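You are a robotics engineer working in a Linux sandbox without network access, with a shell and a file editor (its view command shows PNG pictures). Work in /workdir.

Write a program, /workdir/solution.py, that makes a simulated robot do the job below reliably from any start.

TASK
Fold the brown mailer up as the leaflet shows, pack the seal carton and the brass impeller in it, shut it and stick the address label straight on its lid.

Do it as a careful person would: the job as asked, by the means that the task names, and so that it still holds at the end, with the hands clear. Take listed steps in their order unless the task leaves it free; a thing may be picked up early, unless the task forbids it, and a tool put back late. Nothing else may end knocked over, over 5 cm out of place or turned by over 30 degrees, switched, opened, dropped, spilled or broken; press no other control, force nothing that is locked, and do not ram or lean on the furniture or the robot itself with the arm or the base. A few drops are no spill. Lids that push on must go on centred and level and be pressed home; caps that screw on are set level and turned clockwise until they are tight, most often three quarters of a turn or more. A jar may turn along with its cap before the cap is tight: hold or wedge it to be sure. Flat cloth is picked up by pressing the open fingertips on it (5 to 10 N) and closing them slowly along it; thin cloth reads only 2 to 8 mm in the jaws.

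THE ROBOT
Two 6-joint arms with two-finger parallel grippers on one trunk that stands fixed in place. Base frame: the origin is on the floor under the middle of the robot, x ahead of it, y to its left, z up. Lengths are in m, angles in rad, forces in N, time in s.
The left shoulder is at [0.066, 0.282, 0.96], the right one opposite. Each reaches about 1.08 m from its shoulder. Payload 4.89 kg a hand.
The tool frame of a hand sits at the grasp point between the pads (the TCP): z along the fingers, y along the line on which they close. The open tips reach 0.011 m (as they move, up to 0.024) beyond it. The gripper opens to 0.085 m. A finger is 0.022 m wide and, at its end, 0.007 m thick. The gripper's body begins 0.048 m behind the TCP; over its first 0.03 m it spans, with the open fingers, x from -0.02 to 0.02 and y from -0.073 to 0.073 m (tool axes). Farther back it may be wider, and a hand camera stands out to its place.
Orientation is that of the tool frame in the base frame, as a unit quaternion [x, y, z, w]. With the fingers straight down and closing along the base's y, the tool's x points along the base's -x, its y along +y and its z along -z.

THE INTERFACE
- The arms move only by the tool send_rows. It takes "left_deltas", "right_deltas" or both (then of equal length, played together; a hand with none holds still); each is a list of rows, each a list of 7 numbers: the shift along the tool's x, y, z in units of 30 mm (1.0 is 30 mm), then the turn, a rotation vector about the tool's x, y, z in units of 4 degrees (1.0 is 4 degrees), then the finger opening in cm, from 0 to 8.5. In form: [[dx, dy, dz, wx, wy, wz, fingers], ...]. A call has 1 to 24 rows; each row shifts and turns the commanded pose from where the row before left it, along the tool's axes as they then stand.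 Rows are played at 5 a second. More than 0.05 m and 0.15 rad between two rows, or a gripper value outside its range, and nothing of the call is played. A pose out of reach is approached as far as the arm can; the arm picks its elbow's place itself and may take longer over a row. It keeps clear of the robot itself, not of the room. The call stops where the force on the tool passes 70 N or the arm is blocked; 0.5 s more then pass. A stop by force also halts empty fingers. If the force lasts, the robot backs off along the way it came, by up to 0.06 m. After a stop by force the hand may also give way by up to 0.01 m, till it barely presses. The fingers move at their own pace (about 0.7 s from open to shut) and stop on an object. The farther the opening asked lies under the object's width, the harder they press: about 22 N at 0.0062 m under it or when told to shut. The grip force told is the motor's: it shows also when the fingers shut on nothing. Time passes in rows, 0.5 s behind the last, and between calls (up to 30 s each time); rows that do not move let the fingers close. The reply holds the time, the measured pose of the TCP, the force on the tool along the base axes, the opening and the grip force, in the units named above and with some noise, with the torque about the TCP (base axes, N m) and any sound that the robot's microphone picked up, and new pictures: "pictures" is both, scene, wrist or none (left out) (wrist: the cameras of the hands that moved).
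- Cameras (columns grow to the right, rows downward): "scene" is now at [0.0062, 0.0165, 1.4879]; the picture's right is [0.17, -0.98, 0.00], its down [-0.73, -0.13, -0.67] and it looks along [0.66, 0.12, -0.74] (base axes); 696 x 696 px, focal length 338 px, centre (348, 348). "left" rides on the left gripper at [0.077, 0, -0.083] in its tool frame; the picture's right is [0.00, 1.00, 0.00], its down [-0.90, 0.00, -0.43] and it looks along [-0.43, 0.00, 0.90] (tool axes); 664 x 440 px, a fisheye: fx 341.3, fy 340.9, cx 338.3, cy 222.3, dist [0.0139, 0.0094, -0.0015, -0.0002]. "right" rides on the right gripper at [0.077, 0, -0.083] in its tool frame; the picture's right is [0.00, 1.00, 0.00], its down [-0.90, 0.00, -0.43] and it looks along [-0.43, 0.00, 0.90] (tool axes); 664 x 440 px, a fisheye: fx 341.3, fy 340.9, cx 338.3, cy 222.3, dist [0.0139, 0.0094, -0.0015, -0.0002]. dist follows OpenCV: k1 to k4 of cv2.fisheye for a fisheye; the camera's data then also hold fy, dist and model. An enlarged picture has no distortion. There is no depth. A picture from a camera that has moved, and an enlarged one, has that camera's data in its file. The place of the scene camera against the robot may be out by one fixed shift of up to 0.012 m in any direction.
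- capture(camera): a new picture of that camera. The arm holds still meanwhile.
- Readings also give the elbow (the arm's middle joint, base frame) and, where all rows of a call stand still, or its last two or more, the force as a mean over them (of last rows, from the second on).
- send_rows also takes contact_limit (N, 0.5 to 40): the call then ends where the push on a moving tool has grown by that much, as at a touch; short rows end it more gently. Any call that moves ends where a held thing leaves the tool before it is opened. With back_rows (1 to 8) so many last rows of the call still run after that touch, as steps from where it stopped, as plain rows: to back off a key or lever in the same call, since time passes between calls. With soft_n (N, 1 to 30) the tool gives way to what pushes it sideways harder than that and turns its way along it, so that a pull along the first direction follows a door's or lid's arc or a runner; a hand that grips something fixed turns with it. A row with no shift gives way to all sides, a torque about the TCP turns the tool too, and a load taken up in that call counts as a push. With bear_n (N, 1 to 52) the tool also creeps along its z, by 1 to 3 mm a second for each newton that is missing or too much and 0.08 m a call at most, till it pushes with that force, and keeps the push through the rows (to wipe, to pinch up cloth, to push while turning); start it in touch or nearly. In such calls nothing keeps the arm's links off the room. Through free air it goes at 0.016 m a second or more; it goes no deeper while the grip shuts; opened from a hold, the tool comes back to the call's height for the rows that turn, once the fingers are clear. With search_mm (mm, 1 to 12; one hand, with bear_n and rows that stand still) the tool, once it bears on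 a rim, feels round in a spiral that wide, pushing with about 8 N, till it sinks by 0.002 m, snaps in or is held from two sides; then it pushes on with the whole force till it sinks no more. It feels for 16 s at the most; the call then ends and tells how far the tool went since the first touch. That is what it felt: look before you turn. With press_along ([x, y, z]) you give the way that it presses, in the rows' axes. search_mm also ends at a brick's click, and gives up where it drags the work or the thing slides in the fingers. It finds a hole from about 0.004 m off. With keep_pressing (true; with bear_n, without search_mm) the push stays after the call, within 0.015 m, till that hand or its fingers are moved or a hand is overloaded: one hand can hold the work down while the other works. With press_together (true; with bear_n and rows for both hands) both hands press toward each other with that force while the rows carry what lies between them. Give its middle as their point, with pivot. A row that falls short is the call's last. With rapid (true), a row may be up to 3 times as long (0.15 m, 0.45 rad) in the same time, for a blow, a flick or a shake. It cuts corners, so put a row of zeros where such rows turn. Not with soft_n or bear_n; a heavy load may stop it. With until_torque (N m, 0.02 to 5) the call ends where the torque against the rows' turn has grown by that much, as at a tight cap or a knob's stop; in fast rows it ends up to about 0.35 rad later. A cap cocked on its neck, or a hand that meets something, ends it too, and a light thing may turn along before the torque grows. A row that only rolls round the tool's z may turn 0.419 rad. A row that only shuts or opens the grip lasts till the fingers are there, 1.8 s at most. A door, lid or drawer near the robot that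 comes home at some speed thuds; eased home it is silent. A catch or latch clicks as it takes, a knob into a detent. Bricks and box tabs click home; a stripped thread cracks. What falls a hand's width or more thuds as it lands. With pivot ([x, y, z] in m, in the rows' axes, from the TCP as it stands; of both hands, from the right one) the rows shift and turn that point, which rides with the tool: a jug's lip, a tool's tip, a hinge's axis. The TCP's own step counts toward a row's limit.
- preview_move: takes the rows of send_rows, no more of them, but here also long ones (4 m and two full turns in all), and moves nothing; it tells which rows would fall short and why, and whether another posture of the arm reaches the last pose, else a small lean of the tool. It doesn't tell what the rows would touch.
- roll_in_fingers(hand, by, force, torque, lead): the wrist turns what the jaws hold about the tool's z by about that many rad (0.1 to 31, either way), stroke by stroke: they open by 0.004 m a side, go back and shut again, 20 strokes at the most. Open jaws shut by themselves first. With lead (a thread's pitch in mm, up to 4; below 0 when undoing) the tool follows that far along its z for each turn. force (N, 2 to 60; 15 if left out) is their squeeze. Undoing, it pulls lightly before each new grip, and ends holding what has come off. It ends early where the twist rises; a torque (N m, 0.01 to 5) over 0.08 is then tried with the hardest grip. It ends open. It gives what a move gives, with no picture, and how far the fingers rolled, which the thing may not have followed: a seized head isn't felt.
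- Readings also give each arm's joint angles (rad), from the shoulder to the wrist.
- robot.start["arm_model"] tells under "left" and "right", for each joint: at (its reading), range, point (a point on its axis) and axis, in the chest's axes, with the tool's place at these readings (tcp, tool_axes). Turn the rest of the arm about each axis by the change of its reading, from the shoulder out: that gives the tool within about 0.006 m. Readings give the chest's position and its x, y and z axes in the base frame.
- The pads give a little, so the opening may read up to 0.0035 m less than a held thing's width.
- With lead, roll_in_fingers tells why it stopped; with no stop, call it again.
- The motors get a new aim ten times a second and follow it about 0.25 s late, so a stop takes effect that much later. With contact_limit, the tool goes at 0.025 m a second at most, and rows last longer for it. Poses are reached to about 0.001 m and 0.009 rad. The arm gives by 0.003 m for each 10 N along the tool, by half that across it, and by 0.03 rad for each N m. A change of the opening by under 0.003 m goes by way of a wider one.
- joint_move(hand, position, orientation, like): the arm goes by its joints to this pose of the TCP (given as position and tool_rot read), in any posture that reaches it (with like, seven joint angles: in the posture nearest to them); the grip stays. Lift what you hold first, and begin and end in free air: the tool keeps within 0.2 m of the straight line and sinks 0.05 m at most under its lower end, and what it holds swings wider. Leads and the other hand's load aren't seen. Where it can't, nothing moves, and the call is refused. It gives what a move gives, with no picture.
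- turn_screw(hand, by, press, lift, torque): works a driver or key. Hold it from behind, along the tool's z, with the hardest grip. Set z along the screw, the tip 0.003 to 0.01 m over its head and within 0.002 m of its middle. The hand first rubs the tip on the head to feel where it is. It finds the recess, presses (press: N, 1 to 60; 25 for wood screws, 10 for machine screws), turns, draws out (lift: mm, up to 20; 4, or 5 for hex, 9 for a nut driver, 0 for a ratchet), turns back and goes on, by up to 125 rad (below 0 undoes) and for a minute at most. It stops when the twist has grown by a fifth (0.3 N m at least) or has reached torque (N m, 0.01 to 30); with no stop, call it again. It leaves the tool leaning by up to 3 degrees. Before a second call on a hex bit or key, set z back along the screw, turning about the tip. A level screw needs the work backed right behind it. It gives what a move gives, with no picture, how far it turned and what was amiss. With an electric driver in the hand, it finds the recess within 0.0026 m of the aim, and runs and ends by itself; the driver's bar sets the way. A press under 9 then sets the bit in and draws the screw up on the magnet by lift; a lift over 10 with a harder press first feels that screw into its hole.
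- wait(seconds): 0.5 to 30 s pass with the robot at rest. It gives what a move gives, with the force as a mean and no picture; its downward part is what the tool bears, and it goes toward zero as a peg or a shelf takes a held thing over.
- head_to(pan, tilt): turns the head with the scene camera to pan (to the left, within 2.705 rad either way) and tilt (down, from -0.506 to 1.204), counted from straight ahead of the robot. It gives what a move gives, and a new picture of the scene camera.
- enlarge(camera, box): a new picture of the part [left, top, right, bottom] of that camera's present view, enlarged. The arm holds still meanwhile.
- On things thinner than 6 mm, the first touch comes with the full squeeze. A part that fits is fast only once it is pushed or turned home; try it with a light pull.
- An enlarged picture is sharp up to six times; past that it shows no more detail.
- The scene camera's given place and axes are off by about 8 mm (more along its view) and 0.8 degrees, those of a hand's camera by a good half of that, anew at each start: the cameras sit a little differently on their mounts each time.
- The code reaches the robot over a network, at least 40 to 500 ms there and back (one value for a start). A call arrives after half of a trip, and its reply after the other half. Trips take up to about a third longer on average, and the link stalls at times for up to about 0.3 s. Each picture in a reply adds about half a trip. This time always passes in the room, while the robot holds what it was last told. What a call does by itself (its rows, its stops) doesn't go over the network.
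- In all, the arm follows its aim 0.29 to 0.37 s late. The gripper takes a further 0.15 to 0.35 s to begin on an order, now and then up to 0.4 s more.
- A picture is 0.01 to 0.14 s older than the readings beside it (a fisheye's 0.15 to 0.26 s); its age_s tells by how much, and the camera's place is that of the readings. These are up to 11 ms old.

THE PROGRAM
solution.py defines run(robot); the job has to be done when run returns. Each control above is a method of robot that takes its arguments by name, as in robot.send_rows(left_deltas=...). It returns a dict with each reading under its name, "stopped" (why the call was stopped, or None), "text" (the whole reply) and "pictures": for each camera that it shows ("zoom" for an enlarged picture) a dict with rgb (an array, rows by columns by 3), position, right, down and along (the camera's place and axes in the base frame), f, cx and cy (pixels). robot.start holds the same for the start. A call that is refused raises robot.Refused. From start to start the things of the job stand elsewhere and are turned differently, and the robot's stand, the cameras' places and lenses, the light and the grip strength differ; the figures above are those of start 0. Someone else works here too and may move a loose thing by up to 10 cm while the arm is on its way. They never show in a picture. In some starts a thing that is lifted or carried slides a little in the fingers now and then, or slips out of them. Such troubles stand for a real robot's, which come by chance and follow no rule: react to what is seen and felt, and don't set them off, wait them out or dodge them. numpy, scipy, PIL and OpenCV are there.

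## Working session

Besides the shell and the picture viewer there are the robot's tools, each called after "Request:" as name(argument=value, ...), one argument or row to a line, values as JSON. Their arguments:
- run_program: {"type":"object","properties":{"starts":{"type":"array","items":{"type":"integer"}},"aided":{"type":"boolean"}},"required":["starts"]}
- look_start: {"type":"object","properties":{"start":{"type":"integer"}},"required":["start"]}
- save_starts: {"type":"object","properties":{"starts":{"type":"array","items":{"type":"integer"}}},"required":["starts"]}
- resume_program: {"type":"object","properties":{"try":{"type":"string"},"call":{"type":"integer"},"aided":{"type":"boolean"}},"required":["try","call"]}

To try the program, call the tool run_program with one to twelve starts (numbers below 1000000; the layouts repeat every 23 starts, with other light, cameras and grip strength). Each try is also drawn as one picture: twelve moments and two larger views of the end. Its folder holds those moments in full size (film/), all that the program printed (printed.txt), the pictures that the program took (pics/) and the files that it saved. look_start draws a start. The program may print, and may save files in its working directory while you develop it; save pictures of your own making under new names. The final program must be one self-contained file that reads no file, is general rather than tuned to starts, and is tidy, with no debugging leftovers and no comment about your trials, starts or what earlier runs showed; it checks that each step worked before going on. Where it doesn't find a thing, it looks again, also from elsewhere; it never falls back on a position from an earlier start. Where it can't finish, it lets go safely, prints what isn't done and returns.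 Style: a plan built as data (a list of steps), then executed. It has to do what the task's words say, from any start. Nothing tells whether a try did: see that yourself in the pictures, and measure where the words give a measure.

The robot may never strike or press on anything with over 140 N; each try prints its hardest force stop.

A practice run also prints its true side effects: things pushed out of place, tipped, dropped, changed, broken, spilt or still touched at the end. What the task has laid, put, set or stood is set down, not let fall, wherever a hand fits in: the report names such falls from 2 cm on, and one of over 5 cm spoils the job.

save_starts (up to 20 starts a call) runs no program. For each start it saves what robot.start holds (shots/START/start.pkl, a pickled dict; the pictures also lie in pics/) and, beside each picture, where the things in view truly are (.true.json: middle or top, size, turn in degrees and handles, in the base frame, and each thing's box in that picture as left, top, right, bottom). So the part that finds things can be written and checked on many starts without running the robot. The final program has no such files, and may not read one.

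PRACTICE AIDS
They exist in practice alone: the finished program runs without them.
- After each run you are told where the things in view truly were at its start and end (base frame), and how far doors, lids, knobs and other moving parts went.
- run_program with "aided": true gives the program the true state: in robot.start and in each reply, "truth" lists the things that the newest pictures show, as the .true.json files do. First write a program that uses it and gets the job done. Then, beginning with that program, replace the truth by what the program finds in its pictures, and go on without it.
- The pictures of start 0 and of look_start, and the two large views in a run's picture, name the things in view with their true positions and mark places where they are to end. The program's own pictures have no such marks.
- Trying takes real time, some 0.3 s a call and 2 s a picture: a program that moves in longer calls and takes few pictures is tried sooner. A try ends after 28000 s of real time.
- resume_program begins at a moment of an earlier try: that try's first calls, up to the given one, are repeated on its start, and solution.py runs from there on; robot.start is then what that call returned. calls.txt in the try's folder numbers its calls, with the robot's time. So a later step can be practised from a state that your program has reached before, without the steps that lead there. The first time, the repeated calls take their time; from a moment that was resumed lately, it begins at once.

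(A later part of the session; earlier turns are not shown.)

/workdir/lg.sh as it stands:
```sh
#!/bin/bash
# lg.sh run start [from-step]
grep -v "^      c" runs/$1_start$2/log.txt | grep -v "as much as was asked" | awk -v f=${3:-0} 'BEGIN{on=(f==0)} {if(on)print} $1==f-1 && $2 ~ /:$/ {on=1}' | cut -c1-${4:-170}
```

Request:
run_program(
  starts=[37,30,40,23,50,51,52,53],
  aided=true,
)

```text
start 37: the program ran to its end; ended at 641 s after 291 calls; force stops 0; side effects: none; picture: runs/060_start37/film.png
truly, at the start (base frame, m): brown mailer middle [0.763, 0.099, 0.741], turned -108.0 degrees; seal carton middle [0.73, -0.261, 0.749], turned 135.0 degrees; brown mailer inside top [0.766, 0.098, 0.743], turned -108.0 degrees; brass impeller middle [0.88, -0.184, 0.749], turned -67.0 degrees; address label middle [0.773, 0.44, 0.815], turned -66.0 degrees; brown mailer right inner wall middle [0.704, -0.086, 0.741], turned to 0.0 degrees (shut 90.0, open 0.0); brown mailer right wall top middle [0.714, -0.053, 0.741], turned to 0.0 degrees (shut 90.0, open 0.0); brown mailer left front ear middle [0.715, 0.235, 0.741], turned to -0.0 degrees (shut 90.0, open 0.0); brown mailer right front ear middle [0.645, 0.016, 0.741], turned to -0.0 degrees (shut 90.0, open 0.0); brown mailer right outer wall middle [0.725, -0.02, 0.741], turned to -0.0 degrees (shut 90.0, open 0.0); label feeder middle [0.805, 0.454, 0.777], turned -66.0 degrees; brown mailer front wall middle [0.679, 0.126, 0.741], turned to 0.0 degrees (shut 90.0, open 0.0); brown mailer right back ear middle [0.81, -0.037, 0.741], turned to 0.0 degrees (shut 90.0, open 0.0); brown mailer left wall top middle [0.811, 0.251, 0.741], turned to 0.0 degrees (shut 90.0, open 0.0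); brown mailer left inner wall middle [0.821, 0.284, 0.741], turned to 0.0 degrees (shut 90.0, open 0.0); brown mailer left outer wall middle [0.8, 0.218, 0.741], turned to -0.0 degrees (shut 90.0, open 0.0)
truly, at the end (base frame, m): brown mailer middle [0.734, 0.045, 0.741], turned -90.0 degrees; address label middle [0.736, 0.026, 0.804], turned -90.0 degrees; label feeder middle [0.805, 0.454, 0.777], turned -66.0 degrees; brown mailer left wall top middle [0.734, 0.135, 0.804], turned to 92.5 degrees (shut 90.0, open 0.0); brown mailer right wall top middle [0.734, -0.045, 0.804], turned to 90.7 degrees (shut 90.0, open 0.0); brown mailer left outer wall middle [0.734, 0.139, 0.773], turned to 89.6 degrees (shut 90.0, open 0.0); brown mailer right outer wall middle [0.734, -0.049, 0.773], turned to 89.6 degrees (shut 90.0, open 0.0); brown mailer left inner wall middle [0.734, 0.131, 0.773], turned to 86.8 degrees (shut 90.0, open 0.0); brown mailer right inner wall middle [0.734, -0.041, 0.773], turned to 88.6 degrees (shut 90.0, open 0.0); brown mailer left lid wing middle [0.735, 0.126, 0.779], turned to 93.6 degrees (shut 90.0, open 0.0); brown mailer right lid wing middle [0.736, -0.035, 0.779], turned to 93.9 degrees (shut 90.0, open 0.0); scrap tray middle [0.78, -0.47, 0.755], turned -90.0 degrees; brown mailer lid middle [0.735, 0.045, 0.802], turned to 91.9 degrees (shut 90.0, open 0.0); brown mailer front wall middle [0.677, 0.045, 0.773], turned to 89.0 degrees (shut 90.0, open 0.0); brown mailer tuck flap middle [0.68, 0.045, 0.772], turned to 87.6 degrees (shut 90.0, open 0.0); brown mailer back wall middle [0.79, 0.045, 0.773], turned to 90.5 degrees (shut 90.0, open 0.0)
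truly, parts that move: brown mailer right inner wall turns from 90 (shut) to 0 (open) degrees: 0 at the start, 0 to 121.3 on the way, 88.6 at the end; brown mailer right wall top turns from 90 (shut) to 0 (open) degrees: 0 at the start, 0 to 92 on the way, 90.7 at the end; brown mailer left front ear turns from 90 (shut) to 0 (open) degrees: -0 at the start, -0.9 to 157.5 on the way, 89.5 at the end; brown mailer right front ear turns from 90 (shut) to 0 (open) degrees: -0 at the start, -0.9 to 156.6 on the way, 89.5 at the end; brown mailer right outer wall turns from 90 (shut) to 0 (open) degrees: -0 at the start, -0 to 90.4 on the way, 89.6 at the end; brown mailer front wall turns from 90 (shut) to 0 (open) degrees: 0 at the start, -1.3 to 134.8 on the way, 89 at the end; brown mailer right back ear turns from 90 (shut) to 0 (open) degrees: 0 at the start, -17.2 to 149.2 on the way, 89.5 at the end; brown mailer left wall top turns from 90 (shut) to 0 (open) degrees: 0 at the start, 0 to 92.9 on the way, 92.5 at the end
The mailer is folded, packed, shut and labelled.
repeats 19:pack

start 30: the program ran to its end; ended at 573 s after 276 calls; force stops 0; side effects: none; picture: runs/060_start30/film.png
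truly, at the start (base frame, m): brown mailer middle [0.718, 0.066, 0.741], turned -94.0 degrees; seal carton middle [0.766, -0.3, 0.749], turned 39.0 degrees; brown mailer inside top [0.722, 0.066, 0.743], turned -94.0 degrees; brass impeller middle [0.911, -0.233, 0.749], turned 105.0 degrees; address label middle [0.809, 0.376, 0.815], turned -110.0 degrees; brown mailer left front ear middle [0.639, 0.187, 0.741], turned to -0.0 degrees (shut 90.0, open 0.0); brown mailer left wall top middle [0.728, 0.226, 0.741], turned to 0.0 degrees (shut 90.0, open 0.0); brown mailer left inner wall middle [0.731, 0.26, 0.741], turned to 0.0 degrees (shut 90.0, open 0.0); brown mailer left outer wall middle [0.726, 0.191, 0.741], turned to -0.0 degrees (shut 90.0, open 0.0); brown mailer front wall middle [0.63, 0.072, 0.741], turned to 0.0 degrees (shut 90.0, open 0.0); brown mailer left back ear middle [0.812, 0.175, 0.741], turned to 0.0 degrees (shut 90.0, open 0.0); label feeder middle [0.842, 0.364, 0.777], turned -110.0 degrees; brown mailer right inner wall middle [0.704, -0.128, 0.741], turned to 0.0 degrees (shut 90.0, open 0.0); brown mailer back wall middle [0.805, 0.06, 0.741], turned to -0.0 degrees (shut 90.0, open 0.0); brown mailer right wall top middle [0.707, -0.093, 0.741], turned to 0.0 degrees (shut 90.0, open 0.0); brown mailer left lid wing middle [0.899, 0.159, 0.741], turned to 0.0 degrees (shut 90.0, open 0.0)
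truly, at the end (base frame, m): brown mailer middle [0.689, -0.022, 0.741], turned -87.0 degrees; address label middle [0.693, -0.038, 0.804], turned -87.0 degrees; brown mailer left wall top middle [0.685, 0.068, 0.804], turned to 91.1 degrees (shut 90.0, open 0.0); brown mailer right wall top middle [0.693, -0.112, 0.805], turned to 89.3 degrees (shut 90.0, open 0.0); brown mailer left front ear middle [0.653, 0.067, 0.772], turned to 89.5 degrees (shut 90.0, open 0.0); brown mailer left outer wall middle [0.685, 0.072, 0.773], turned to 89.6 degrees (shut 90.0, open 0.0); brown mailer right outer wall middle [0.694, -0.115, 0.773], turned to 89.6 degrees (shut 90.0, open 0.0); brown mailer left inner wall middle [0.685, 0.065, 0.773], turned to 88.2 degrees (shut 90.0, open 0.0); brown mailer right inner wall middle [0.693, -0.108, 0.774], turned to 90.0 degrees (shut 90.0, open 0.0); brown mailer left lid wing middle [0.688, 0.059, 0.779], turned to 93.5 degrees (shut 90.0, open 0.0); brown mailer right lid wing middle [0.695, -0.101, 0.779], turned to 95.4 degrees (shut 90.0, open 0.0); scrap tray middle [0.73, -0.52, 0.755], turned -90.0 degrees; label feeder middle [0.842, 0.364, 0.777], turned -110.0 degrees; brown mailer lid middle [0.691, -0.022, 0.802], turned to 92.7 degrees (shut 90.0, open 0.0); brown mailer front wall middle [0.632, -0.024, 0.773], turned to 89.0 degrees (shut 90.0, open 0.0); brown mailer tuck flap middle [0.636, -0.024, 0.772], turned to 86.7 degrees (shut 90.0, open 0.0)
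truly, parts that move: brown mailer left front ear turns from 90 (shut) to 0 (open) degrees: -0 at the start, -0 to 157.4 on the way, 89.5 at the end; brown mailer left wall top turns from 90 (shut) to 0 (open) degrees: 0 at the start, 0 to 91.4 on the way, 91.1 at the end; brown mailer left inner wall turns from 90 (shut) to 0 (open) degrees: 0 at the start, 0 to 100.2 on the way, 88.2 at the end; brown mailer left outer wall turns from 90 (shut) to 0 (open) degrees: -0 at the start, -0 to 90.4 on the way, 89.6 at the end; brown mailer front wall turns from 90 (shut) to 0 (open) degrees: 0 at the start, -1.2 to 133.9 on the way, 89 at the end; brown mailer left back ear turns from 90 (shut) to 0 (open) degrees: 0 at the start, -16.8 to 151.8 on the way, 89.5 at the end; brown mailer right inner wall turns from 90 (shut) to 0 (open) degrees: 0 at the start, 0 to 114.3 on the way, 90 at the end; brown mailer back wall turns from 90 (shut) to 0 (open) degrees: -0 at the start, -0.9 to 142.4 on the way, 89.7 at the end
The mailer is folded, packed, shut and labelled.
repeats

start 40: the program ran to its end; ended at 644 s after 290 calls; force stops 0; side effects: none; picture: runs/060_start40/film.png
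truly, at the start (base frame, m): brown mailer middle [0.731, 0.057, 0.741], turned -77.0 degrees; seal carton middle [0.959, -0.168, 0.749], turned -59.0 degrees; brown mailer inside top [0.735, 0.057, 0.743], turned -77.0 degrees; brass impeller middle [0.749, -0.253, 0.749], turned -168.0 degrees; address label middle [0.854, 0.361, 0.815], turned -57.0 degrees; brown mailer left inner wall middle [0.688, 0.246, 0.741], turned to 0.0 degrees (shut 90.0, open 0.0); brown mailer left wall top middle [0.696, 0.213, 0.741], turned to 0.0 degrees (shut 90.0, open 0.0); brown mailer left front ear middle [0.621, 0.15, 0.741], turned to -0.0 degrees (shut 90.0, open 0.0); brown mailer left outer wall middle [0.703, 0.179, 0.741], turned to -0.0 degrees (shut 90.0, open 0.0); brown mailer right front ear middle [0.671, -0.075, 0.741], turned to -0.0 degrees (shut 90.0, open 0.0); brown mailer left back ear middle [0.79, 0.188, 0.741], turned to 0.0 degrees (shut 90.0, open 0.0); brown mailer right inner wall middle [0.773, -0.133, 0.741], turned to 0.0 degrees (shut 90.0, open 0.0); brown mailer right wall top middle [0.766, -0.099, 0.741], turned to 0.0 degrees (shut 90.0, open 0.0); brown mailer front wall middle [0.645, 0.037, 0.741], turned to 0.0 degrees (shut 90.0, open 0.0); brown mailer right outer wall middle [0.758, -0.065, 0.741], turned to -0.0 degrees (shut 90.0, open 0.0); label feeder middle [0.884, 0.38, 0.777], turned -57.0 degrees
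truly, at the end (base frame, m): brown mailer middle [0.69, 0.029, 0.741], turned -91.0 degrees; address label middle [0.691, 0.011, 0.804], turned -92.0 degrees; brown mailer left wall top middle [0.691, 0.119, 0.804], turned to 92.2 degrees (shut 90.0, open 0.0); brown mailer right wall top middle [0.688, -0.061, 0.804], turned to 91.0 degrees (shut 90.0, open 0.0); brown mailer left outer wall middle [0.691, 0.122, 0.773], turned to 89.6 degrees (shut 90.0, open 0.0); brown mailer right outer wall middle [0.688, -0.065, 0.773], turned to 89.6 degrees (shut 90.0, open 0.0); brown mailer left inner wall middle [0.691, 0.115, 0.773], turned to 87.2 degrees (shut 90.0, open 0.0); brown mailer left lid wing middle [0.693, 0.109, 0.779], turned to 94.0 degrees (shut 90.0, open 0.0); brown mailer right inner wall middle [0.689, -0.058, 0.773], turned to 88.4 degrees (shut 90.0, open 0.0); brown mailer right lid wing middle [0.691, -0.052, 0.779], turned to 93.3 degrees (shut 90.0, open 0.0); label feeder middle [0.884, 0.38, 0.777], turned -57.0 degrees; brown mailer lid middle [0.691, 0.029, 0.802], turned to 92.3 degrees (shut 90.0, open 0.0); brown mailer front wall middle [0.633, 0.03, 0.773], turned to 89.0 degrees (shut 90.0, open 0.0); brown mailer tuck flap middle [0.637, 0.03, 0.772], turned to 87.1 degrees (shut 90.0, open 0.0); scrap tray middle [0.73, -0.52, 0.755], turned -90.0 degrees; brown mailer back wall middle [0.746, 0.028, 0.773], turned to 90.1 degrees (shut 90.0, open 0.0)
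truly, parts that move: brown mailer left inner wall turns from 90 (shut) to 0 (open) degrees: 0 at the start, 0 to 102.3 on the way, 87.2 at the end; brown mailer left wall top turns from 90 (shut) to 0 (open) degrees: 0 at the start, 0 to 93 on the way, 92.2 at the end; brown mailer left front ear turns from 90 (shut) to 0 (open) degrees: -0 at the start, -0 to 159.4 on the way, 89.5 at the end; brown mailer left outer wall turns from 90 (shut) to 0 (open) degrees: -0 at the start, -0 to 90.4 on the way, 89.6 at the end; brown mailer right front ear turns from 90 (shut) to 0 (open) degrees: -0 at the start, -0 to 155.2 on the way, 89.5 at the end; brown mailer left back ear turns from 90 (shut) to 0 (open) degrees: 0 at the start, -17.8 to 148.5 on the way, 89.5 at the end; brown mailer right inner wall turns from 90 (shut) to 0 (open) degrees: 0 at the start, 0 to 116.8 on the way, 88.4 at the end; brown mailer right wall top turns from 90 (shut) to 0 (open) degrees: 0 at the start, 0 to 92.4 on the way, 91 at the end
The mailer is folded, packed, shut and labelled.
repeats

start 23: the program ran to its end; ended at 618 s after 292 calls; force stops 0; side effects: none; picture: runs/060_start23/film.png
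truly, at the start (base frame, m): brown mailer middle [0.724, 0.101, 0.741], turned -103.0 degrees; seal carton middle [0.834, -0.19, 0.749], turned -50.0 degrees; brown mailer inside top [0.728, 0.1, 0.743], turned -103.0 degrees; brass impeller middle [0.728, -0.191, 0.749], turned 21.0 degrees; address label middle [0.857, 0.378, 0.815], turned -76.0 degrees; brown mailer left front ear middle [0.666, 0.233, 0.741], turned to -0.0 degrees (shut 90.0, open 0.0); brown mailer left wall top middle [0.761, 0.257, 0.741], turned to 0.0 degrees (shut 90.0, open 0.0); brown mailer left outer wall middle [0.753, 0.223, 0.741], turned to -0.0 degrees (shut 90.0, open 0.0); brown mailer left inner wall middle [0.769, 0.29, 0.741], turned to 0.0 degrees (shut 90.0, open 0.0); brown mailer front wall middle [0.639, 0.122, 0.741], turned to 0.0 degrees (shut 90.0, open 0.0); brown mailer left back ear middle [0.835, 0.193, 0.741], turned to 0.0 degrees (shut 90.0, open 0.0); label feeder middle [0.891, 0.387, 0.777], turned -76.0 degrees; brown mailer right inner wall middle [0.679, -0.088, 0.741], turned to 0.0 degrees (shut 90.0, open 0.0); brown mailer back wall middle [0.81, 0.081, 0.741], turned to -0.0 degrees (shut 90.0, open 0.0); brown mailer right wall top middle [0.687, -0.054, 0.741], turned to 0.0 degrees (shut 90.0, open 0.0); brown mailer right front ear middle [0.613, 0.009, 0.741], turned to -0.0 degrees (shut 90.0, open 0.0)
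truly, at the end (base frame, m): brown mailer middle [0.679, 0.044, 0.741], turned -89.0 degrees; address label middle [0.678, 0.026, 0.804], turned -89.0 degrees; brown mailer left wall top middle [0.677, 0.134, 0.804], turned to 92.2 degrees (shut 90.0, open 0.0); brown mailer right wall top middle [0.681, -0.046, 0.804], turned to 91.2 degrees (shut 90.0, open 0.0); brown mailer left outer wall middle [0.677, 0.138, 0.773], turned to 89.6 degrees (shut 90.0, open 0.0); brown mailer right outer wall middle [0.681, -0.049, 0.773], turned to 89.6 degrees (shut 90.0, open 0.0); brown mailer left inner wall middle [0.677, 0.13, 0.773], turned to 87.1 degrees (shut 90.0, open 0.0); brown mailer left lid wing middle [0.679, 0.125, 0.779], turned to 93.4 degrees (shut 90.0, open 0.0); brown mailer right inner wall middle [0.681, -0.042, 0.773], turned to 88.2 degrees (shut 90.0, open 0.0); brown mailer right lid wing middle [0.682, -0.036, 0.779], turned to 93.9 degrees (shut 90.0, open 0.0); scrap tray middle [0.73, -0.47, 0.755], turned -90.0 degrees; brown mailer lid middle [0.68, 0.044, 0.802], turned to 92.0 degrees (shut 90.0, open 0.0); brown mailer front wall middle [0.622, 0.043, 0.773], turned to 89.0 degrees (shut 90.0, open 0.0); brown mailer tuck flap middle [0.625, 0.043, 0.772], turned to 87.5 degrees (shut 90.0, open 0.0); label feeder middle [0.891, 0.387, 0.777], turned -76.0 degrees; brown mailer back wall middle [0.735, 0.045, 0.773], turned to 90.4 degrees (shut 90.0, open 0.0)
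truly, parts that move: brown mailer left front ear turns from 90 (shut) to 0 (open) degrees: -0 at the start, -0 to 161 on the way, 89.5 at the end; brown mailer left wall top turns from 90 (shut) to 0 (open) degrees: 0 at the start, 0 to 93 on the way, 92.2 at the end; brown mailer left outer wall turns from 90 (shut) to 0 (open) degrees: -0 at the start, -0 to 90.4 on the way, 89.6 at the end; brown mailer left inner wall turns from 90 (shut) to 0 (open) degrees: 0 at the start, 0 to 109.4 on the way, 87.1 at the end; brown mailer front wall turns from 90 (shut) to 0 (open) degrees: 0 at the start, -1.2 to 133.6 on the way, 89 at the end; brown mailer left back ear turns from 90 (shut) to 0 (open) degrees: 0 at the start, -16.8 to 146.4 on the way, 89.5 at the end; brown mailer right inner wall turns from 90 (shut) to 0 (open) degrees: 0 at the start, 0 to 117.9 on the way, 88.2 at the end; brown mailer back wall turns from 90 (shut) to 0 (open) degrees: -0 at the start, -0.8 to 142.4 on the way, 90.4 at the end
The mailer is folded, packed, shut and labelled.
repeats

start 50: the program ran to its end; ended at 660 s after 290 calls; force stops 0; side effects: none; picture: runs/060_start50/film.png
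truly, at the start (base frame, m): brown mailer middle [0.745, 0.057, 0.741], turned -92.0 degrees; seal carton middle [0.825, -0.208, 0.749], turned -134.0 degrees; brown mailer inside top [0.749, 0.057, 0.743], turned -92.0 degrees; brass impeller middle [0.919, -0.165, 0.749], turned 149.0 degrees; address label middle [0.765, 0.419, 0.815], turned -110.0 degrees; brown mailer right inner wall middle [0.737, -0.137, 0.741], turned to 0.0 degrees (shut 90.0, open 0.0); brown mailer right wall top middle [0.739, -0.103, 0.741], turned to 0.0 degrees (shut 90.0, open 0.0); scrap tray middle [0.73, -0.47, 0.755], turned -90.0 degrees; brown mailer right outer wall middle [0.74, -0.068, 0.741], turned to -0.0 degrees (shut 90.0, open 0.0); brown mailer right front ear middle [0.654, -0.055, 0.741], turned to -0.0 degrees (shut 90.0, open 0.0); brown mailer right back ear middle [0.827, -0.061, 0.741], turned to 0.0 degrees (shut 90.0, open 0.0); brown mailer left front ear middle [0.663, 0.175, 0.741], turned to -0.0 degrees (shut 90.0, open 0.0); brown mailer left inner wall middle [0.752, 0.251, 0.741], turned to 0.0 degrees (shut 90.0, open 0.0); brown mailer left wall top middle [0.751, 0.216, 0.741], turned to 0.0 degrees (shut 90.0, open 0.0); brown mailer left outer wall middle [0.75, 0.182, 0.741], turned to -0.0 degrees (shut 90.0, open 0.0); label feeder middle [0.798, 0.407, 0.777], turned -110.0 degrees
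truly, at the end (base frame, m): brown mailer middle [0.688, 0.023, 0.741], turned -90.0 degrees; address label middle [0.689, 0.005, 0.804], turned -90.0 degrees; brown mailer left wall top middle [0.687, 0.113, 0.804], turned to 92.7 degrees (shut 90.0, open 0.0); brown mailer right wall top middle [0.689, -0.067, 0.804], turned to 91.4 degrees (shut 90.0, open 0.0); label feeder middle [0.798, 0.407, 0.777], turned -110.0 degrees; brown mailer left outer wall middle [0.687, 0.117, 0.773], turned to 89.6 degrees (shut 90.0, open 0.0); brown mailer right outer wall middle [0.689, -0.07, 0.773], turned to 89.6 degrees (shut 90.0, open 0.0); brown mailer left inner wall middle [0.687, 0.11, 0.773], turned to 86.6 degrees (shut 90.0, open 0.0); brown mailer left lid wing middle [0.689, 0.104, 0.779], turned to 92.8 degrees (shut 90.0, open 0.0); brown mailer right inner wall middle [0.689, -0.063, 0.773], turned to 87.9 degrees (shut 90.0, open 0.0); brown mailer right lid wing middle [0.69, -0.057, 0.779], turned to 94.6 degrees (shut 90.0, open 0.0); scrap tray middle [0.73, -0.47, 0.755], turned -90.0 degrees; brown mailer lid middle [0.689, 0.023, 0.802], turned to 91.8 degrees (shut 90.0, open 0.0); brown mailer front wall middle [0.631, 0.023, 0.773], turned to 89.0 degrees (shut 90.0, open 0.0); brown mailer tuck flap middle [0.634, 0.023, 0.772], turned to 87.7 degrees (shut 90.0, open 0.0); brown mailer back wall middle [0.744, 0.024, 0.773], turned to 90.6 degrees (shut 90.0, open 0.0)
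truly, parts that move: brown mailer right inner wall turns from 90 (shut) to 0 (open) degrees: 0 at the start, 0 to 120.9 on the way, 87.9 at the end; brown mailer right wall top turns from 90 (shut) to 0 (open) degrees: 0 at the start, 0 to 92.9 on the way, 91.4 at the end; brown mailer right outer wall turns from 90 (shut) to 0 (open) degrees: -0 at the start, -0 to 90.4 on the way, 89.6 at the end; brown mailer right front ear turns from 90 (shut) to 0 (open) degrees: -0 at the start, -0 to 159.8 on the way, 89.5 at the end; brown mailer right back ear turns from 90 (shut) to 0 (open) degrees: 0 at the start, -18.9 to 146.4 on the way, 89.5 at the end; brown mailer left front ear turns from 90 (shut) to 0 (open) degrees: -0 at the start, -0.1 to 159.9 on the way, 89.5 at the end; brown mailer left inner wall turns from 90 (shut) to 0 (open) degrees: 0 at the start, 0 to 99.8 on the way, 86.6 at the end; brown mailer left wall top turns from 90 (shut) to 0 (open) degrees: 0 at the start, 0 to 93.4 on the way, 92.7 at the end
The mailer is folded, packed, shut and labelled.
repeats

start 51: the program ran to its end; ended at 595 s after 296 calls; force stops 0; side effects: none; picture: runs/060_start51/film.png
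truly, at the start (base frame, m): brown mailer middle [0.69, 0.036, 0.741], turned -89.0 degrees; seal carton middle [0.965, -0.21, 0.749], turned -89.0 degrees; brown mailer inside top [0.694, 0.036, 0.743], turned -89.0 degrees; brass impeller middle [0.783, -0.242, 0.749], turned 85.0 degrees; address label middle [0.892, 0.265, 0.815], turned -57.0 degrees; brown mailer left inner wall middle [0.685, 0.23, 0.741], turned to 0.0 degrees (shut 90.0, open 0.0); brown mailer left wall top middle [0.686, 0.195, 0.741], turned to 0.0 degrees (shut 90.0, open 0.0); brown mailer left front ear middle [0.6, 0.148, 0.741], turned to -0.0 degrees (shut 90.0, open 0.0); brown mailer left outer wall middle [0.687, 0.161, 0.741], turned to -0.0 degrees (shut 90.0, open 0.0); brown mailer left back ear middle [0.774, 0.153, 0.741], turned to 0.0 degrees (shut 90.0, open 0.0); brown mailer front wall middle [0.602, 0.033, 0.741], turned to -0.0 degrees (shut 90.0, open 0.0); brown mailer back wall middle [0.778, 0.038, 0.741], turned to -0.0 degrees (shut 90.0, open 0.0); brown mailer right front ear middle [0.606, -0.081, 0.741], turned to -0.0 degrees (shut 90.0, open 0.0); brown mailer right inner wall middle [0.695, -0.158, 0.741], turned to 0.0 degrees (shut 90.0, open 0.0); brown mailer left lid wing middle [0.862, 0.145, 0.741], turned to 0.0 degrees (shut 90.0, open 0.0); brown mailer right wall top middle [0.694, -0.124, 0.741], turned to 0.0 degrees (shut 90.0, open 0.0)
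truly, at the end (base frame, m): brown mailer middle [0.695, -0.017, 0.741], turned -89.0 degrees; address label middle [0.699, -0.035, 0.804], turned -89.0 degrees; brown mailer right wall top middle [0.696, -0.107, 0.804], turned to 91.1 degrees (shut 90.0, open 0.0); brown mailer left wall top middle [0.694, 0.073, 0.804], turned to 92.0 degrees (shut 90.0, open 0.0); brown mailer right outer wall middle [0.696, -0.111, 0.773], turned to 89.6 degrees (shut 90.0, open 0.0); brown mailer left outer wall middle [0.694, 0.076, 0.773], turned to 89.6 degrees (shut 90.0, open 0.0); brown mailer right inner wall middle [0.696, -0.104, 0.773], turned to 88.2 degrees (shut 90.0, open 0.0); brown mailer right lid wing middle [0.698, -0.098, 0.779], turned to 92.1 degrees (shut 90.0, open 0.0); brown mailer left inner wall middle [0.694, 0.069, 0.773], turned to 87.4 degrees (shut 90.0, open 0.0); brown mailer left lid wing middle [0.696, 0.063, 0.779], turned to 94.1 degrees (shut 90.0, open 0.0); scrap tray middle [0.73, -0.52, 0.755], turned -90.0 degrees; brown mailer lid middle [0.696, -0.017, 0.802], turned to 92.3 degrees (shut 90.0, open 0.0); brown mailer front wall middle [0.638, -0.018, 0.773], turned to 89.0 degrees (shut 90.0, open 0.0); brown mailer tuck flap middle [0.642, -0.018, 0.772], turned to 87.2 degrees (shut 90.0, open 0.0); label feeder middle [0.922, 0.284, 0.777], turned -57.0 degrees; brown mailer back wall middle [0.751, -0.017, 0.773], turned to 90.1 degrees (shut 90.0, open 0.0)
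truly, parts that move: brown mailer left inner wall turns from 90 (shut) to 0 (open) degrees: 0 at the start, 0 to 106.5 on the way, 87.4 at the end; brown mailer left wall top turns from 90 (shut) to 0 (open) degrees: 0 at the start, 0 to 93.3 on the way, 92 at the end; brown mailer left front ear turns from 90 (shut) to 0 (open) degrees: -0 at the start, -0.8 to 158.8 on the way, 89.5 at the end; brown mailer left outer wall turns from 90 (shut) to 0 (open) degrees: -0 at the start, -0 to 90.4 on the way, 89.6 at the end; brown mailer left back ear turns from 90 (shut) to 0 (open) degrees: 0 at the start, -17.4 to 149.3 on the way, 89.5 at the end; brown mailer front wall turns from 90 (shut) to 0 (open) degrees: -0 at the start, -1.1 to 134.7 on the way, 89 at the end; brown mailer back wall turns from 90 (shut) to 0 (open) degrees: -0 at the start, -0.7 to 142.6 on the way, 90.1 at the end; brown mailer right front ear turns from 90 (shut) to 0 (open) degrees: -0 at the start, -0.8 to 155.9 on the way, 89.5 at the end
The mailer is folded, packed, shut and labelled.
repeats 1:make_room

start 52: the program ran to its end; ended at 552 s after 277 calls; force stops 0; side effects: none; picture: runs/060_start52/film.png
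truly, at the start (base frame, m): brown mailer middle [0.746, 0.055, 0.741], turned -87.0 degrees; seal carton middle [0.942, -0.162, 0.749], turned -74.0 degrees; brown mailer inside top [0.75, 0.055, 0.743], turned -87.0 degrees; brass impeller middle [0.843, -0.25, 0.749], turned -80.0 degrees; address label middle [0.933, 0.448, 0.815], turned -114.0 degrees; brown mailer right front ear middle [0.665, -0.064, 0.741], turned to -0.0 degrees (shut 90.0, open 0.0); brown mailer left front ear middle [0.654, 0.166, 0.741], turned to -0.0 degrees (shut 90.0, open 0.0); brown mailer left inner wall middle [0.737, 0.249, 0.741], turned to 0.0 degrees (shut 90.0, open 0.0); brown mailer left wall top middle [0.739, 0.215, 0.741], turned to 0.0 degrees (shut 90.0, open 0.0); brown mailer right inner wall middle [0.755, -0.139, 0.741], turned to 0.0 degrees (shut 90.0, open 0.0); brown mailer left outer wall middle [0.74, 0.18, 0.741], turned to -0.0 degrees (shut 90.0, open 0.0); brown mailer right wall top middle [0.753, -0.105, 0.741], turned to 0.0 degrees (shut 90.0, open 0.0); brown mailer right outer wall middle [0.752, -0.07, 0.741], turned to -0.0 degrees (shut 90.0, open 0.0); brown mailer front wall middle [0.658, 0.051, 0.741], turned to -0.0 degrees (shut 90.0, open 0.0); brown mailer left back ear middle [0.827, 0.174, 0.741], turned to 0.0 degrees (shut 90.0, open 0.0); brown mailer right back ear middle [0.838, -0.056, 0.741], turned to 0.0 degrees (shut 90.0, open 0.0)
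truly, at the end (base frame, m): brown mailer middle [0.735, 0.063, 0.741], turned -88.0 degrees; address label middle [0.735, 0.045, 0.804], turned -88.0 degrees; brown mailer left wall top middle [0.731, 0.153, 0.804], turned to 91.4 degrees (shut 90.0, open 0.0); brown mailer right wall top middle [0.738, -0.027, 0.805], turned to 90.2 degrees (shut 90.0, open 0.0); brown mailer left outer wall middle [0.731, 0.157, 0.773], turned to 89.6 degrees (shut 90.0, open 0.0); brown mailer right outer wall middle [0.738, -0.03, 0.773], turned to 89.6 degrees (shut 90.0, open 0.0); brown mailer left inner wall middle [0.731, 0.149, 0.773], turned to 87.9 degrees (shut 90.0, open 0.0); brown mailer right inner wall middle [0.738, -0.023, 0.774], turned to 89.2 degrees (shut 90.0, open 0.0); brown mailer left lid wing middle [0.733, 0.143, 0.779], turned to 94.7 degrees (shut 90.0, open 0.0); brown mailer right lid wing middle [0.74, -0.018, 0.779], turned to 91.9 degrees (shut 90.0, open 0.0); scrap tray middle [0.78, -0.47, 0.755], turned -90.0 degrees; brown mailer lid middle [0.736, 0.063, 0.802], turned to 91.9 degrees (shut 90.0, open 0.0); brown mailer front wall middle [0.678, 0.061, 0.773], turned to 89.0 degrees (shut 90.0, open 0.0); brown mailer tuck flap middle [0.681, 0.061, 0.772], turned to 87.7 degrees (shut 90.0, open 0.0); brown mailer back wall middle [0.791, 0.065, 0.773], turned to 90.6 degrees (shut 90.0, open 0.0); label feeder middle [0.965, 0.433, 0.777], turned -114.0 degrees
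truly, parts that move: brown mailer right front ear turns from 90 (shut) to 0 (open) degrees: -0 at the start, -2.2 to 161.7 on the way, 89.5 at the end; brown mailer left front ear turns from 90 (shut) to 0 (open) degrees: -0 at the start, -2.2 to 160.9 on the way, 89.5 at the end; brown mailer left inner wall turns from 90 (shut) to 0 (open) degrees: 0 at the start, 0 to 104.2 on the way, 87.9 at the end; brown mailer left wall top turns from 90 (shut) to 0 (open) degrees: 0 at the start, 0 to 92.5 on the way, 91.4 at the end; brown mailer right inner wall turns from 90 (shut) to 0 (open) degrees: 0 at the start, 0 to 121.3 on the way, 89.2 at the end; brown mailer left outer wall turns from 90 (shut) to 0 (open) degrees: -0 at the start, -0 to 90.4 on the way, 89.6 at the end; brown mailer right wall top turns from 90 (shut) to 0 (open) degrees: 0 at the start, 0 to 91.6 on the way, 90.2 at the end; brown mailer right outer wall turns from 90 (shut) to 0 (open) degrees: -0 at the start, -0 to 90.4 on the way, 89.6 at the end
The mailer is folded, packed, shut and labelled.
repeats

start 53: the program ran to its end; ended at 586 s after 279 calls; force stops 0; side effects: none; picture: runs/060_start53/film.png
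truly, at the start (base frame, m): brown mailer middle [0.718, 0.066, 0.741], turned -94.0 degrees; seal carton middle [0.766, -0.3, 0.749], turned 39.0 degrees; brown mailer inside top [0.722, 0.066, 0.743], turned -94.0 degrees; brass impeller middle [0.911, -0.233, 0.749], turned 105.0 degrees; address label middle [0.809, 0.376, 0.815], turned -110.0 degrees; brown mailer right front ear middle [0.623, -0.043, 0.741], turned to -0.0 degrees (shut 90.0, open 0.0); brown mailer right inner wall middle [0.704, -0.128, 0.741], turned to 0.0 degrees (shut 90.0, open 0.0); brown mailer right wall top middle [0.707, -0.093, 0.741], turned to 0.0 degrees (shut 90.0, open 0.0); brown mailer left front ear middle [0.639, 0.187, 0.741], turned to -0.0 degrees (shut 90.0, open 0.0); brown mailer right outer wall middle [0.709, -0.059, 0.741], turned to -0.0 degrees (shut 90.0, open 0.0); brown mailer front wall middle [0.63, 0.072, 0.741], turned to 0.0 degrees (shut 90.0, open 0.0); brown mailer left outer wall middle [0.726, 0.191, 0.741], turned to -0.0 degrees (shut 90.0, open 0.0); brown mailer left wall top middle [0.728, 0.226, 0.741], turned to 0.0 degrees (shut 90.0, open 0.0); brown mailer left inner wall middle [0.731, 0.26, 0.741], turned to 0.0 degrees (shut 90.0, open 0.0); brown mailer right back ear middle [0.796, -0.054, 0.741], turned to 0.0 degrees (shut 90.0, open 0.0); brown mailer left back ear middle [0.812, 0.175, 0.741], turned to 0.0 degrees (shut 90.0, open 0.0)
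truly, at the end (base frame, m): brown mailer middle [0.683, -0.016, 0.741], turned -90.0 degrees; address label middle [0.682, -0.035, 0.804], turned -90.0 degrees; brown mailer right wall top middle [0.682, -0.106, 0.804], turned to 90.6 degrees (shut 90.0, open 0.0); brown mailer left wall top middle [0.683, 0.074, 0.804], turned to 91.9 degrees (shut 90.0, open 0.0); brown mailer right outer wall middle [0.682, -0.11, 0.773], turned to 89.6 degrees (shut 90.0, open 0.0); brown mailer left outer wall middle [0.683, 0.077, 0.773], turned to 89.6 degrees (shut 90.0, open 0.0); brown mailer right inner wall middle [0.682, -0.103, 0.773], turned to 88.8 degrees (shut 90.0, open 0.0); brown mailer right lid wing middle [0.684, -0.097, 0.779], turned to 93.5 degrees (shut 90.0, open 0.0); brown mailer left inner wall middle [0.683, 0.07, 0.773], turned to 87.4 degrees (shut 90.0, open 0.0); brown mailer left lid wing middle [0.685, 0.064, 0.779], turned to 94.6 degrees (shut 90.0, open 0.0); label feeder middle [0.843, 0.364, 0.777], turned -111.0 degrees; scrap tray middle [0.73, -0.52, 0.755], turned -90.0 degrees; brown mailer lid middle [0.684, -0.016, 0.802], turned to 91.7 degrees (shut 90.0, open 0.0); brown mailer front wall middle [0.626, -0.016, 0.773], turned to 89.0 degrees (shut 90.0, open 0.0); brown mailer tuck flap middle [0.629, -0.016, 0.772], turned to 87.8 degrees (shut 90.0, open 0.0); brown mailer back wall middle [0.739, -0.016, 0.773], turned to 90.7 degrees (shut 90.0, open 0.0)
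truly, parts that move: brown mailer right front ear turns from 90 (shut) to 0 (open) degrees: -0 at the start, -1.2 to 158.9 on the way, 89.5 at the end; brown mailer right inner wall turns from 90 (shut) to 0 (open) degrees: 0 at the start, 0 to 122.6 on the way, 88.8 at the end; brown mailer right wall top turns from 90 (shut) to 0 (open) degrees: 0 at the start, 0 to 91.9 on the way, 90.6 at the end; brown mailer left front ear turns from 90 (shut) to 0 (open) degrees: -0 at the start, -1.2 to 161.8 on the way, 89.5 at the end; brown mailer right outer wall turns from 90 (shut) to 0 (open) degrees: -0 at the start, -0 to 90.4 on the way, 89.6 at the end; brown mailer front wall turns from 90 (shut) to 0 (open) degrees: 0 at the start, -1 to 134.9 on the way, 89 at the end; brown mailer left outer wall turns from 90 (shut) to 0 (open) degrees: -0 at the start, -0 to 90.4 on the way, 89.6 at the end; brown mailer left wall top turns from 90 (shut) to 0 (open) degrees: 0 at the start, 0 to 92.5 on the way, 91.9 at the end
The mailer is folded, packed, shut and labelled.
repeats
```

```bash
cd /workdir && cp -r dev bak_060 && ls && wc -l dev/core.py dev/see.py dev/route.py dev/steps.py && ./lg.sh 060 37 19 200 | head -60
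```

```text
bak_051
bak_054
bak_055
bak_060
dev
lg.sh
mk.sh
pics
res.sh
runs
shots
solution.py
start0
  213 dev/core.py
  296 dev/see.py
  137 dev/route.py
  858 dev/steps.py
 1504 total
    find c159 impeller True [ 832.3 -271.1    0. ] true [ 832. -271.  -67.]
    c164 !! stopped in row 2 (right hand): the held thing left the tool; the commanded pose is now the measured one
    fit c165 q0.95 true-est(-0.6 -1.8 z1.0 yaw -0.1 tilt 0) Ba 85/85 Li -0/0
    find c169 impeller True [ 831.7 -270.7    0. ] true [ 831. -271.  -65.]
    fit c171 q0.95 true-est(-0.5 -1.9 z1.0 yaw -0.1 tilt 0) Ba 85/85 Li -0/0
19 pack: False c171 t395 Ba=85 LI=87
    find c173 impeller True [ 831.7 -270.7    0. ] true [ 831. -271.  -65.]
    fit c179 q0.95 true-est(-0.6 -1.8 z1.0 yaw -0.1 tilt 0) Ba 85/85 Li -0/0
    find c186 impeller True [733.3  24.6   0. ] true [732.  24. -97.]
    fit c188 q0.95 true-est(-0.6 -1.8 z1.0 yaw -0.1 tilt 0) Ba 85/85 Li -0/0
19 pack: True c188 t424 Ba=85 LI=87
20 take_wing: True c191 t433 Ba=85 LI=87
    fit c203 q0.92 true-est(-0.7 -1.2 z2.0 yaw -0.1 tilt 0) Ba 85/85 Li -1/-0 Tu 56/55
21 fold_tuck: True c203 t460 Ba=85 Tu=55 LI=87
22 take_wing: True c206 t467 Ba=85 Tu=55 LI=87
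    fit c213 q0.92 true-est(-1.0 -1.9 z1.0 yaw -0.2 tilt 0) Ba 85/85 Li -1/-0 LW 51/53 RW 53/54
23 swing_wings: True c213 t486 Ba=85 Tu=55 LW=53 LI=87 RW=54
    fit c219 q0.87 true-est(-0.8 -1.0 z1.0 yaw 0.0 tilt 0) Ba 85/85 Li -2/-1 LW 91/94 RW 89/94
24 pinch_wings: True c219 t500 Ba=85 Tu=55 LW=94 LI=87 RW=94
    fit c233 q0.93 true-est(-0.7 -1.1 z1.0 yaw 0.1 tilt 0) Ba 92/91 Li 91/91 Tu 90/88
    fit c234 q0.90 true-est(0.6 2.5 z1.0 yaw -1.2 tilt 0)
25 shut_lid: True c234 t530 LW=94 LI=87 RW=94
    label fit q0.99 [774.4 439.   23.4] ([0.773, 0.44, 0.815], -66.0, 0, [0.814, 0.816])
    find c236 label True [774.4 439.   23.4] true [773. 440. -66.]
    label fit q1.00 [774.  439.1  23.5] ([0.773, 0.44, 0.815], -66.0, 0, [0.814, 0.816])
    find c238 label True [774.  439.1  23.5] true [773. 440. -66.]
    held label q1.00 {'beside': np.float64(33.3), 'beyond': np.float64(31.8), 'askew': np.float64(0.6), 'swing': np.float64(-0.2)}
26 peel_label: True c256 t571 LW=94 LI=87 RW=94
    fit c257 q0.94 true-est(-0.7 -1.1 z1.0 yaw 0.1 tilt 0) Ba 92/91 Li 90/91
27 lay_label: True c267 t599 LW=94 LI=87 RW=94
    fit c288 q0.94 true-est(-1.0 -1.5 z1.0 yaw -0.1 tilt 0) Ba 92/90 Li 86/92 Tu 78/88
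    fit c289 q0.89 true-est(-0.3 2.3 z1.0 yaw -1.7 tilt 0)
    label fit q1.00 [733.4  25.3  -0.2] ([0.736, 0.026, 0.804], -90.0, 2, [0.802, 0.806])
28 press_label: True c290 t634 LW=94 LI=87 RW=94
29 clear_hands: True c291 t640 LW=94 LI=87 RW=94
```

```bash
cd /workdir && ./lg.sh 060 51 0 200 | head -40
```

```text
    fit c13 q0.97 true-est(-0.1 -0.9 z1.0 yaw -0.4 tilt 0)
    label fit q1.00 [891.6 265.4  32.8] ([0.892, 0.265, 0.815], -57.0, 0, [0.814, 0.816])
    find c13 label True [891.6 265.4  32.8] true [892. 265. -57.]
    find c13 carton True [ 964. -211.  -90.] true [ 965. -210.  -89.]
    find c13 impeller True [ 784. -241.    0.] true [ 783. -242.   85.]
0 survey: True c13 t12
    find c15 carton True [ 964. -210.  -90.] true [ 965. -210.  -89.]
    find c21 carton True [1030.7 -265.   -90. ] true [1031. -265.  -88.]
1 make_room: False c22 t34
    find c24 carton True [1030.7 -265.   -90. ] true [1031. -265.  -88.]
    find c33 carton True [ 676.6 -320.3  -90. ] true [ 676. -320.  -89.]
1 make_room: True c34 t54
    find c36 impeller True [ 783. -241.    0.] true [ 783. -242.   85.]
    find c45 impeller True [ 775.4 -319.3    0. ] true [ 775. -321.   85.]
2 make_room: True c46 t74
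    fit c48 q0.99 true-est(-0.2 -1.1 z1.0 yaw -0.4 tilt 0)
    fit c53 q1.00 true-est(0.9 -1.6 z2.0 yaw 0.1 tilt 0)
3 slide_blank: True c53 t85
    fit c55 q0.99 true-est(0.6 -1.7 z2.0 yaw 0.1 tilt 0)
    fit c69 q0.98 true-est(0.4 -1.3 z1.0 yaw 0.0 tilt 0) Ba 83/84 Li -0/0
4 raise_back: True c69 t131 Ba=84 LBE=-6 RBE=-6
    fit c75 q0.99 true-est(-0.6 -0.6 z1.0 yaw 0.1 tilt 0) Ba 82/83 Li 0/0 Fr 51/74
5 raise_front: True c75 t149 Fr=74 Ba=83 LBE=-6 RBE=-6
    fit c81 q0.99 true-est(-0.3 -2.0 z2.0 yaw 0.1 tilt 0) Ba 79/80 Li 0/0
6 hold_front: True c81 t161 Fr=90 Ba=80 LBE=-6 RBE=-6
    fit c89 q1.00 true-est(0.5 -1.8 z1.0 yaw 0.1 tilt 0) Ba 72/72 Li -1/0 LFE 90/86 LBE 76/79
7 fold_ears: True c89 t183 Fr=90 Ba=72 LFE=86 LBE=79 RBE=-6
    fit c95 q1.00 true-est(0.0 -2.4 z2.0 yaw -0.1 tilt 0) Ba 73/73 Li -1/0
8 hold_front: True c95 t198 Fr=90 Ba=73 LFE=86 LBE=79 RBE=-6
    fit c103 q1.00 true-est(-0.1 -2.4 z2.0 yaw -0.0 tilt 0) Ba 74/74 Li -1/0 RFE 90/85 RBE 75/78
9 fold_ears: True c103 t219 Fr=90 Ba=74 LFE=86 LBE=78 RFE=85 RBE=78
    fit c107 q1.00 true-est(-0.2 -2.4 z2.0 yaw -0.0 tilt 0) Ba 81/81 Li -0/1
10 right_back_wall: True c107 t231 Fr=90 Ba=81 LFE=86 LBE=78 RFE=85 RBE=78
    c117 !! heard: click, click
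    fit c121 q0.96 true-est(-0.6 -2.6 z2.0 yaw -0.0 tilt 0) Ba 84/84 Li -1/0 RO 89/90
11 roll_side: True c121 t263 Fr=90 Ba=84 LFE=86 LBE=78 RFE=90 RBE=89 RO=90 RT=89 RI=91
    fit c127 q0.99 true-est(0.5 -2.0 z2.0 yaw -0.0 tilt 0) Ba 84/84 Li -0/0
12 hold_front: True c127 t277 Fr=90 Ba=84 LFE=86 LBE=78 RFE=90 RBE=89 RO=90 RT=89 RI=91
    c134 !! heard: click, click
    fit c138 q0.96 true-est(-0.2 -2.3 z2.0 yaw 0.1 tilt 0) Ba 85/85 Li 0/0 LO 89/90
```

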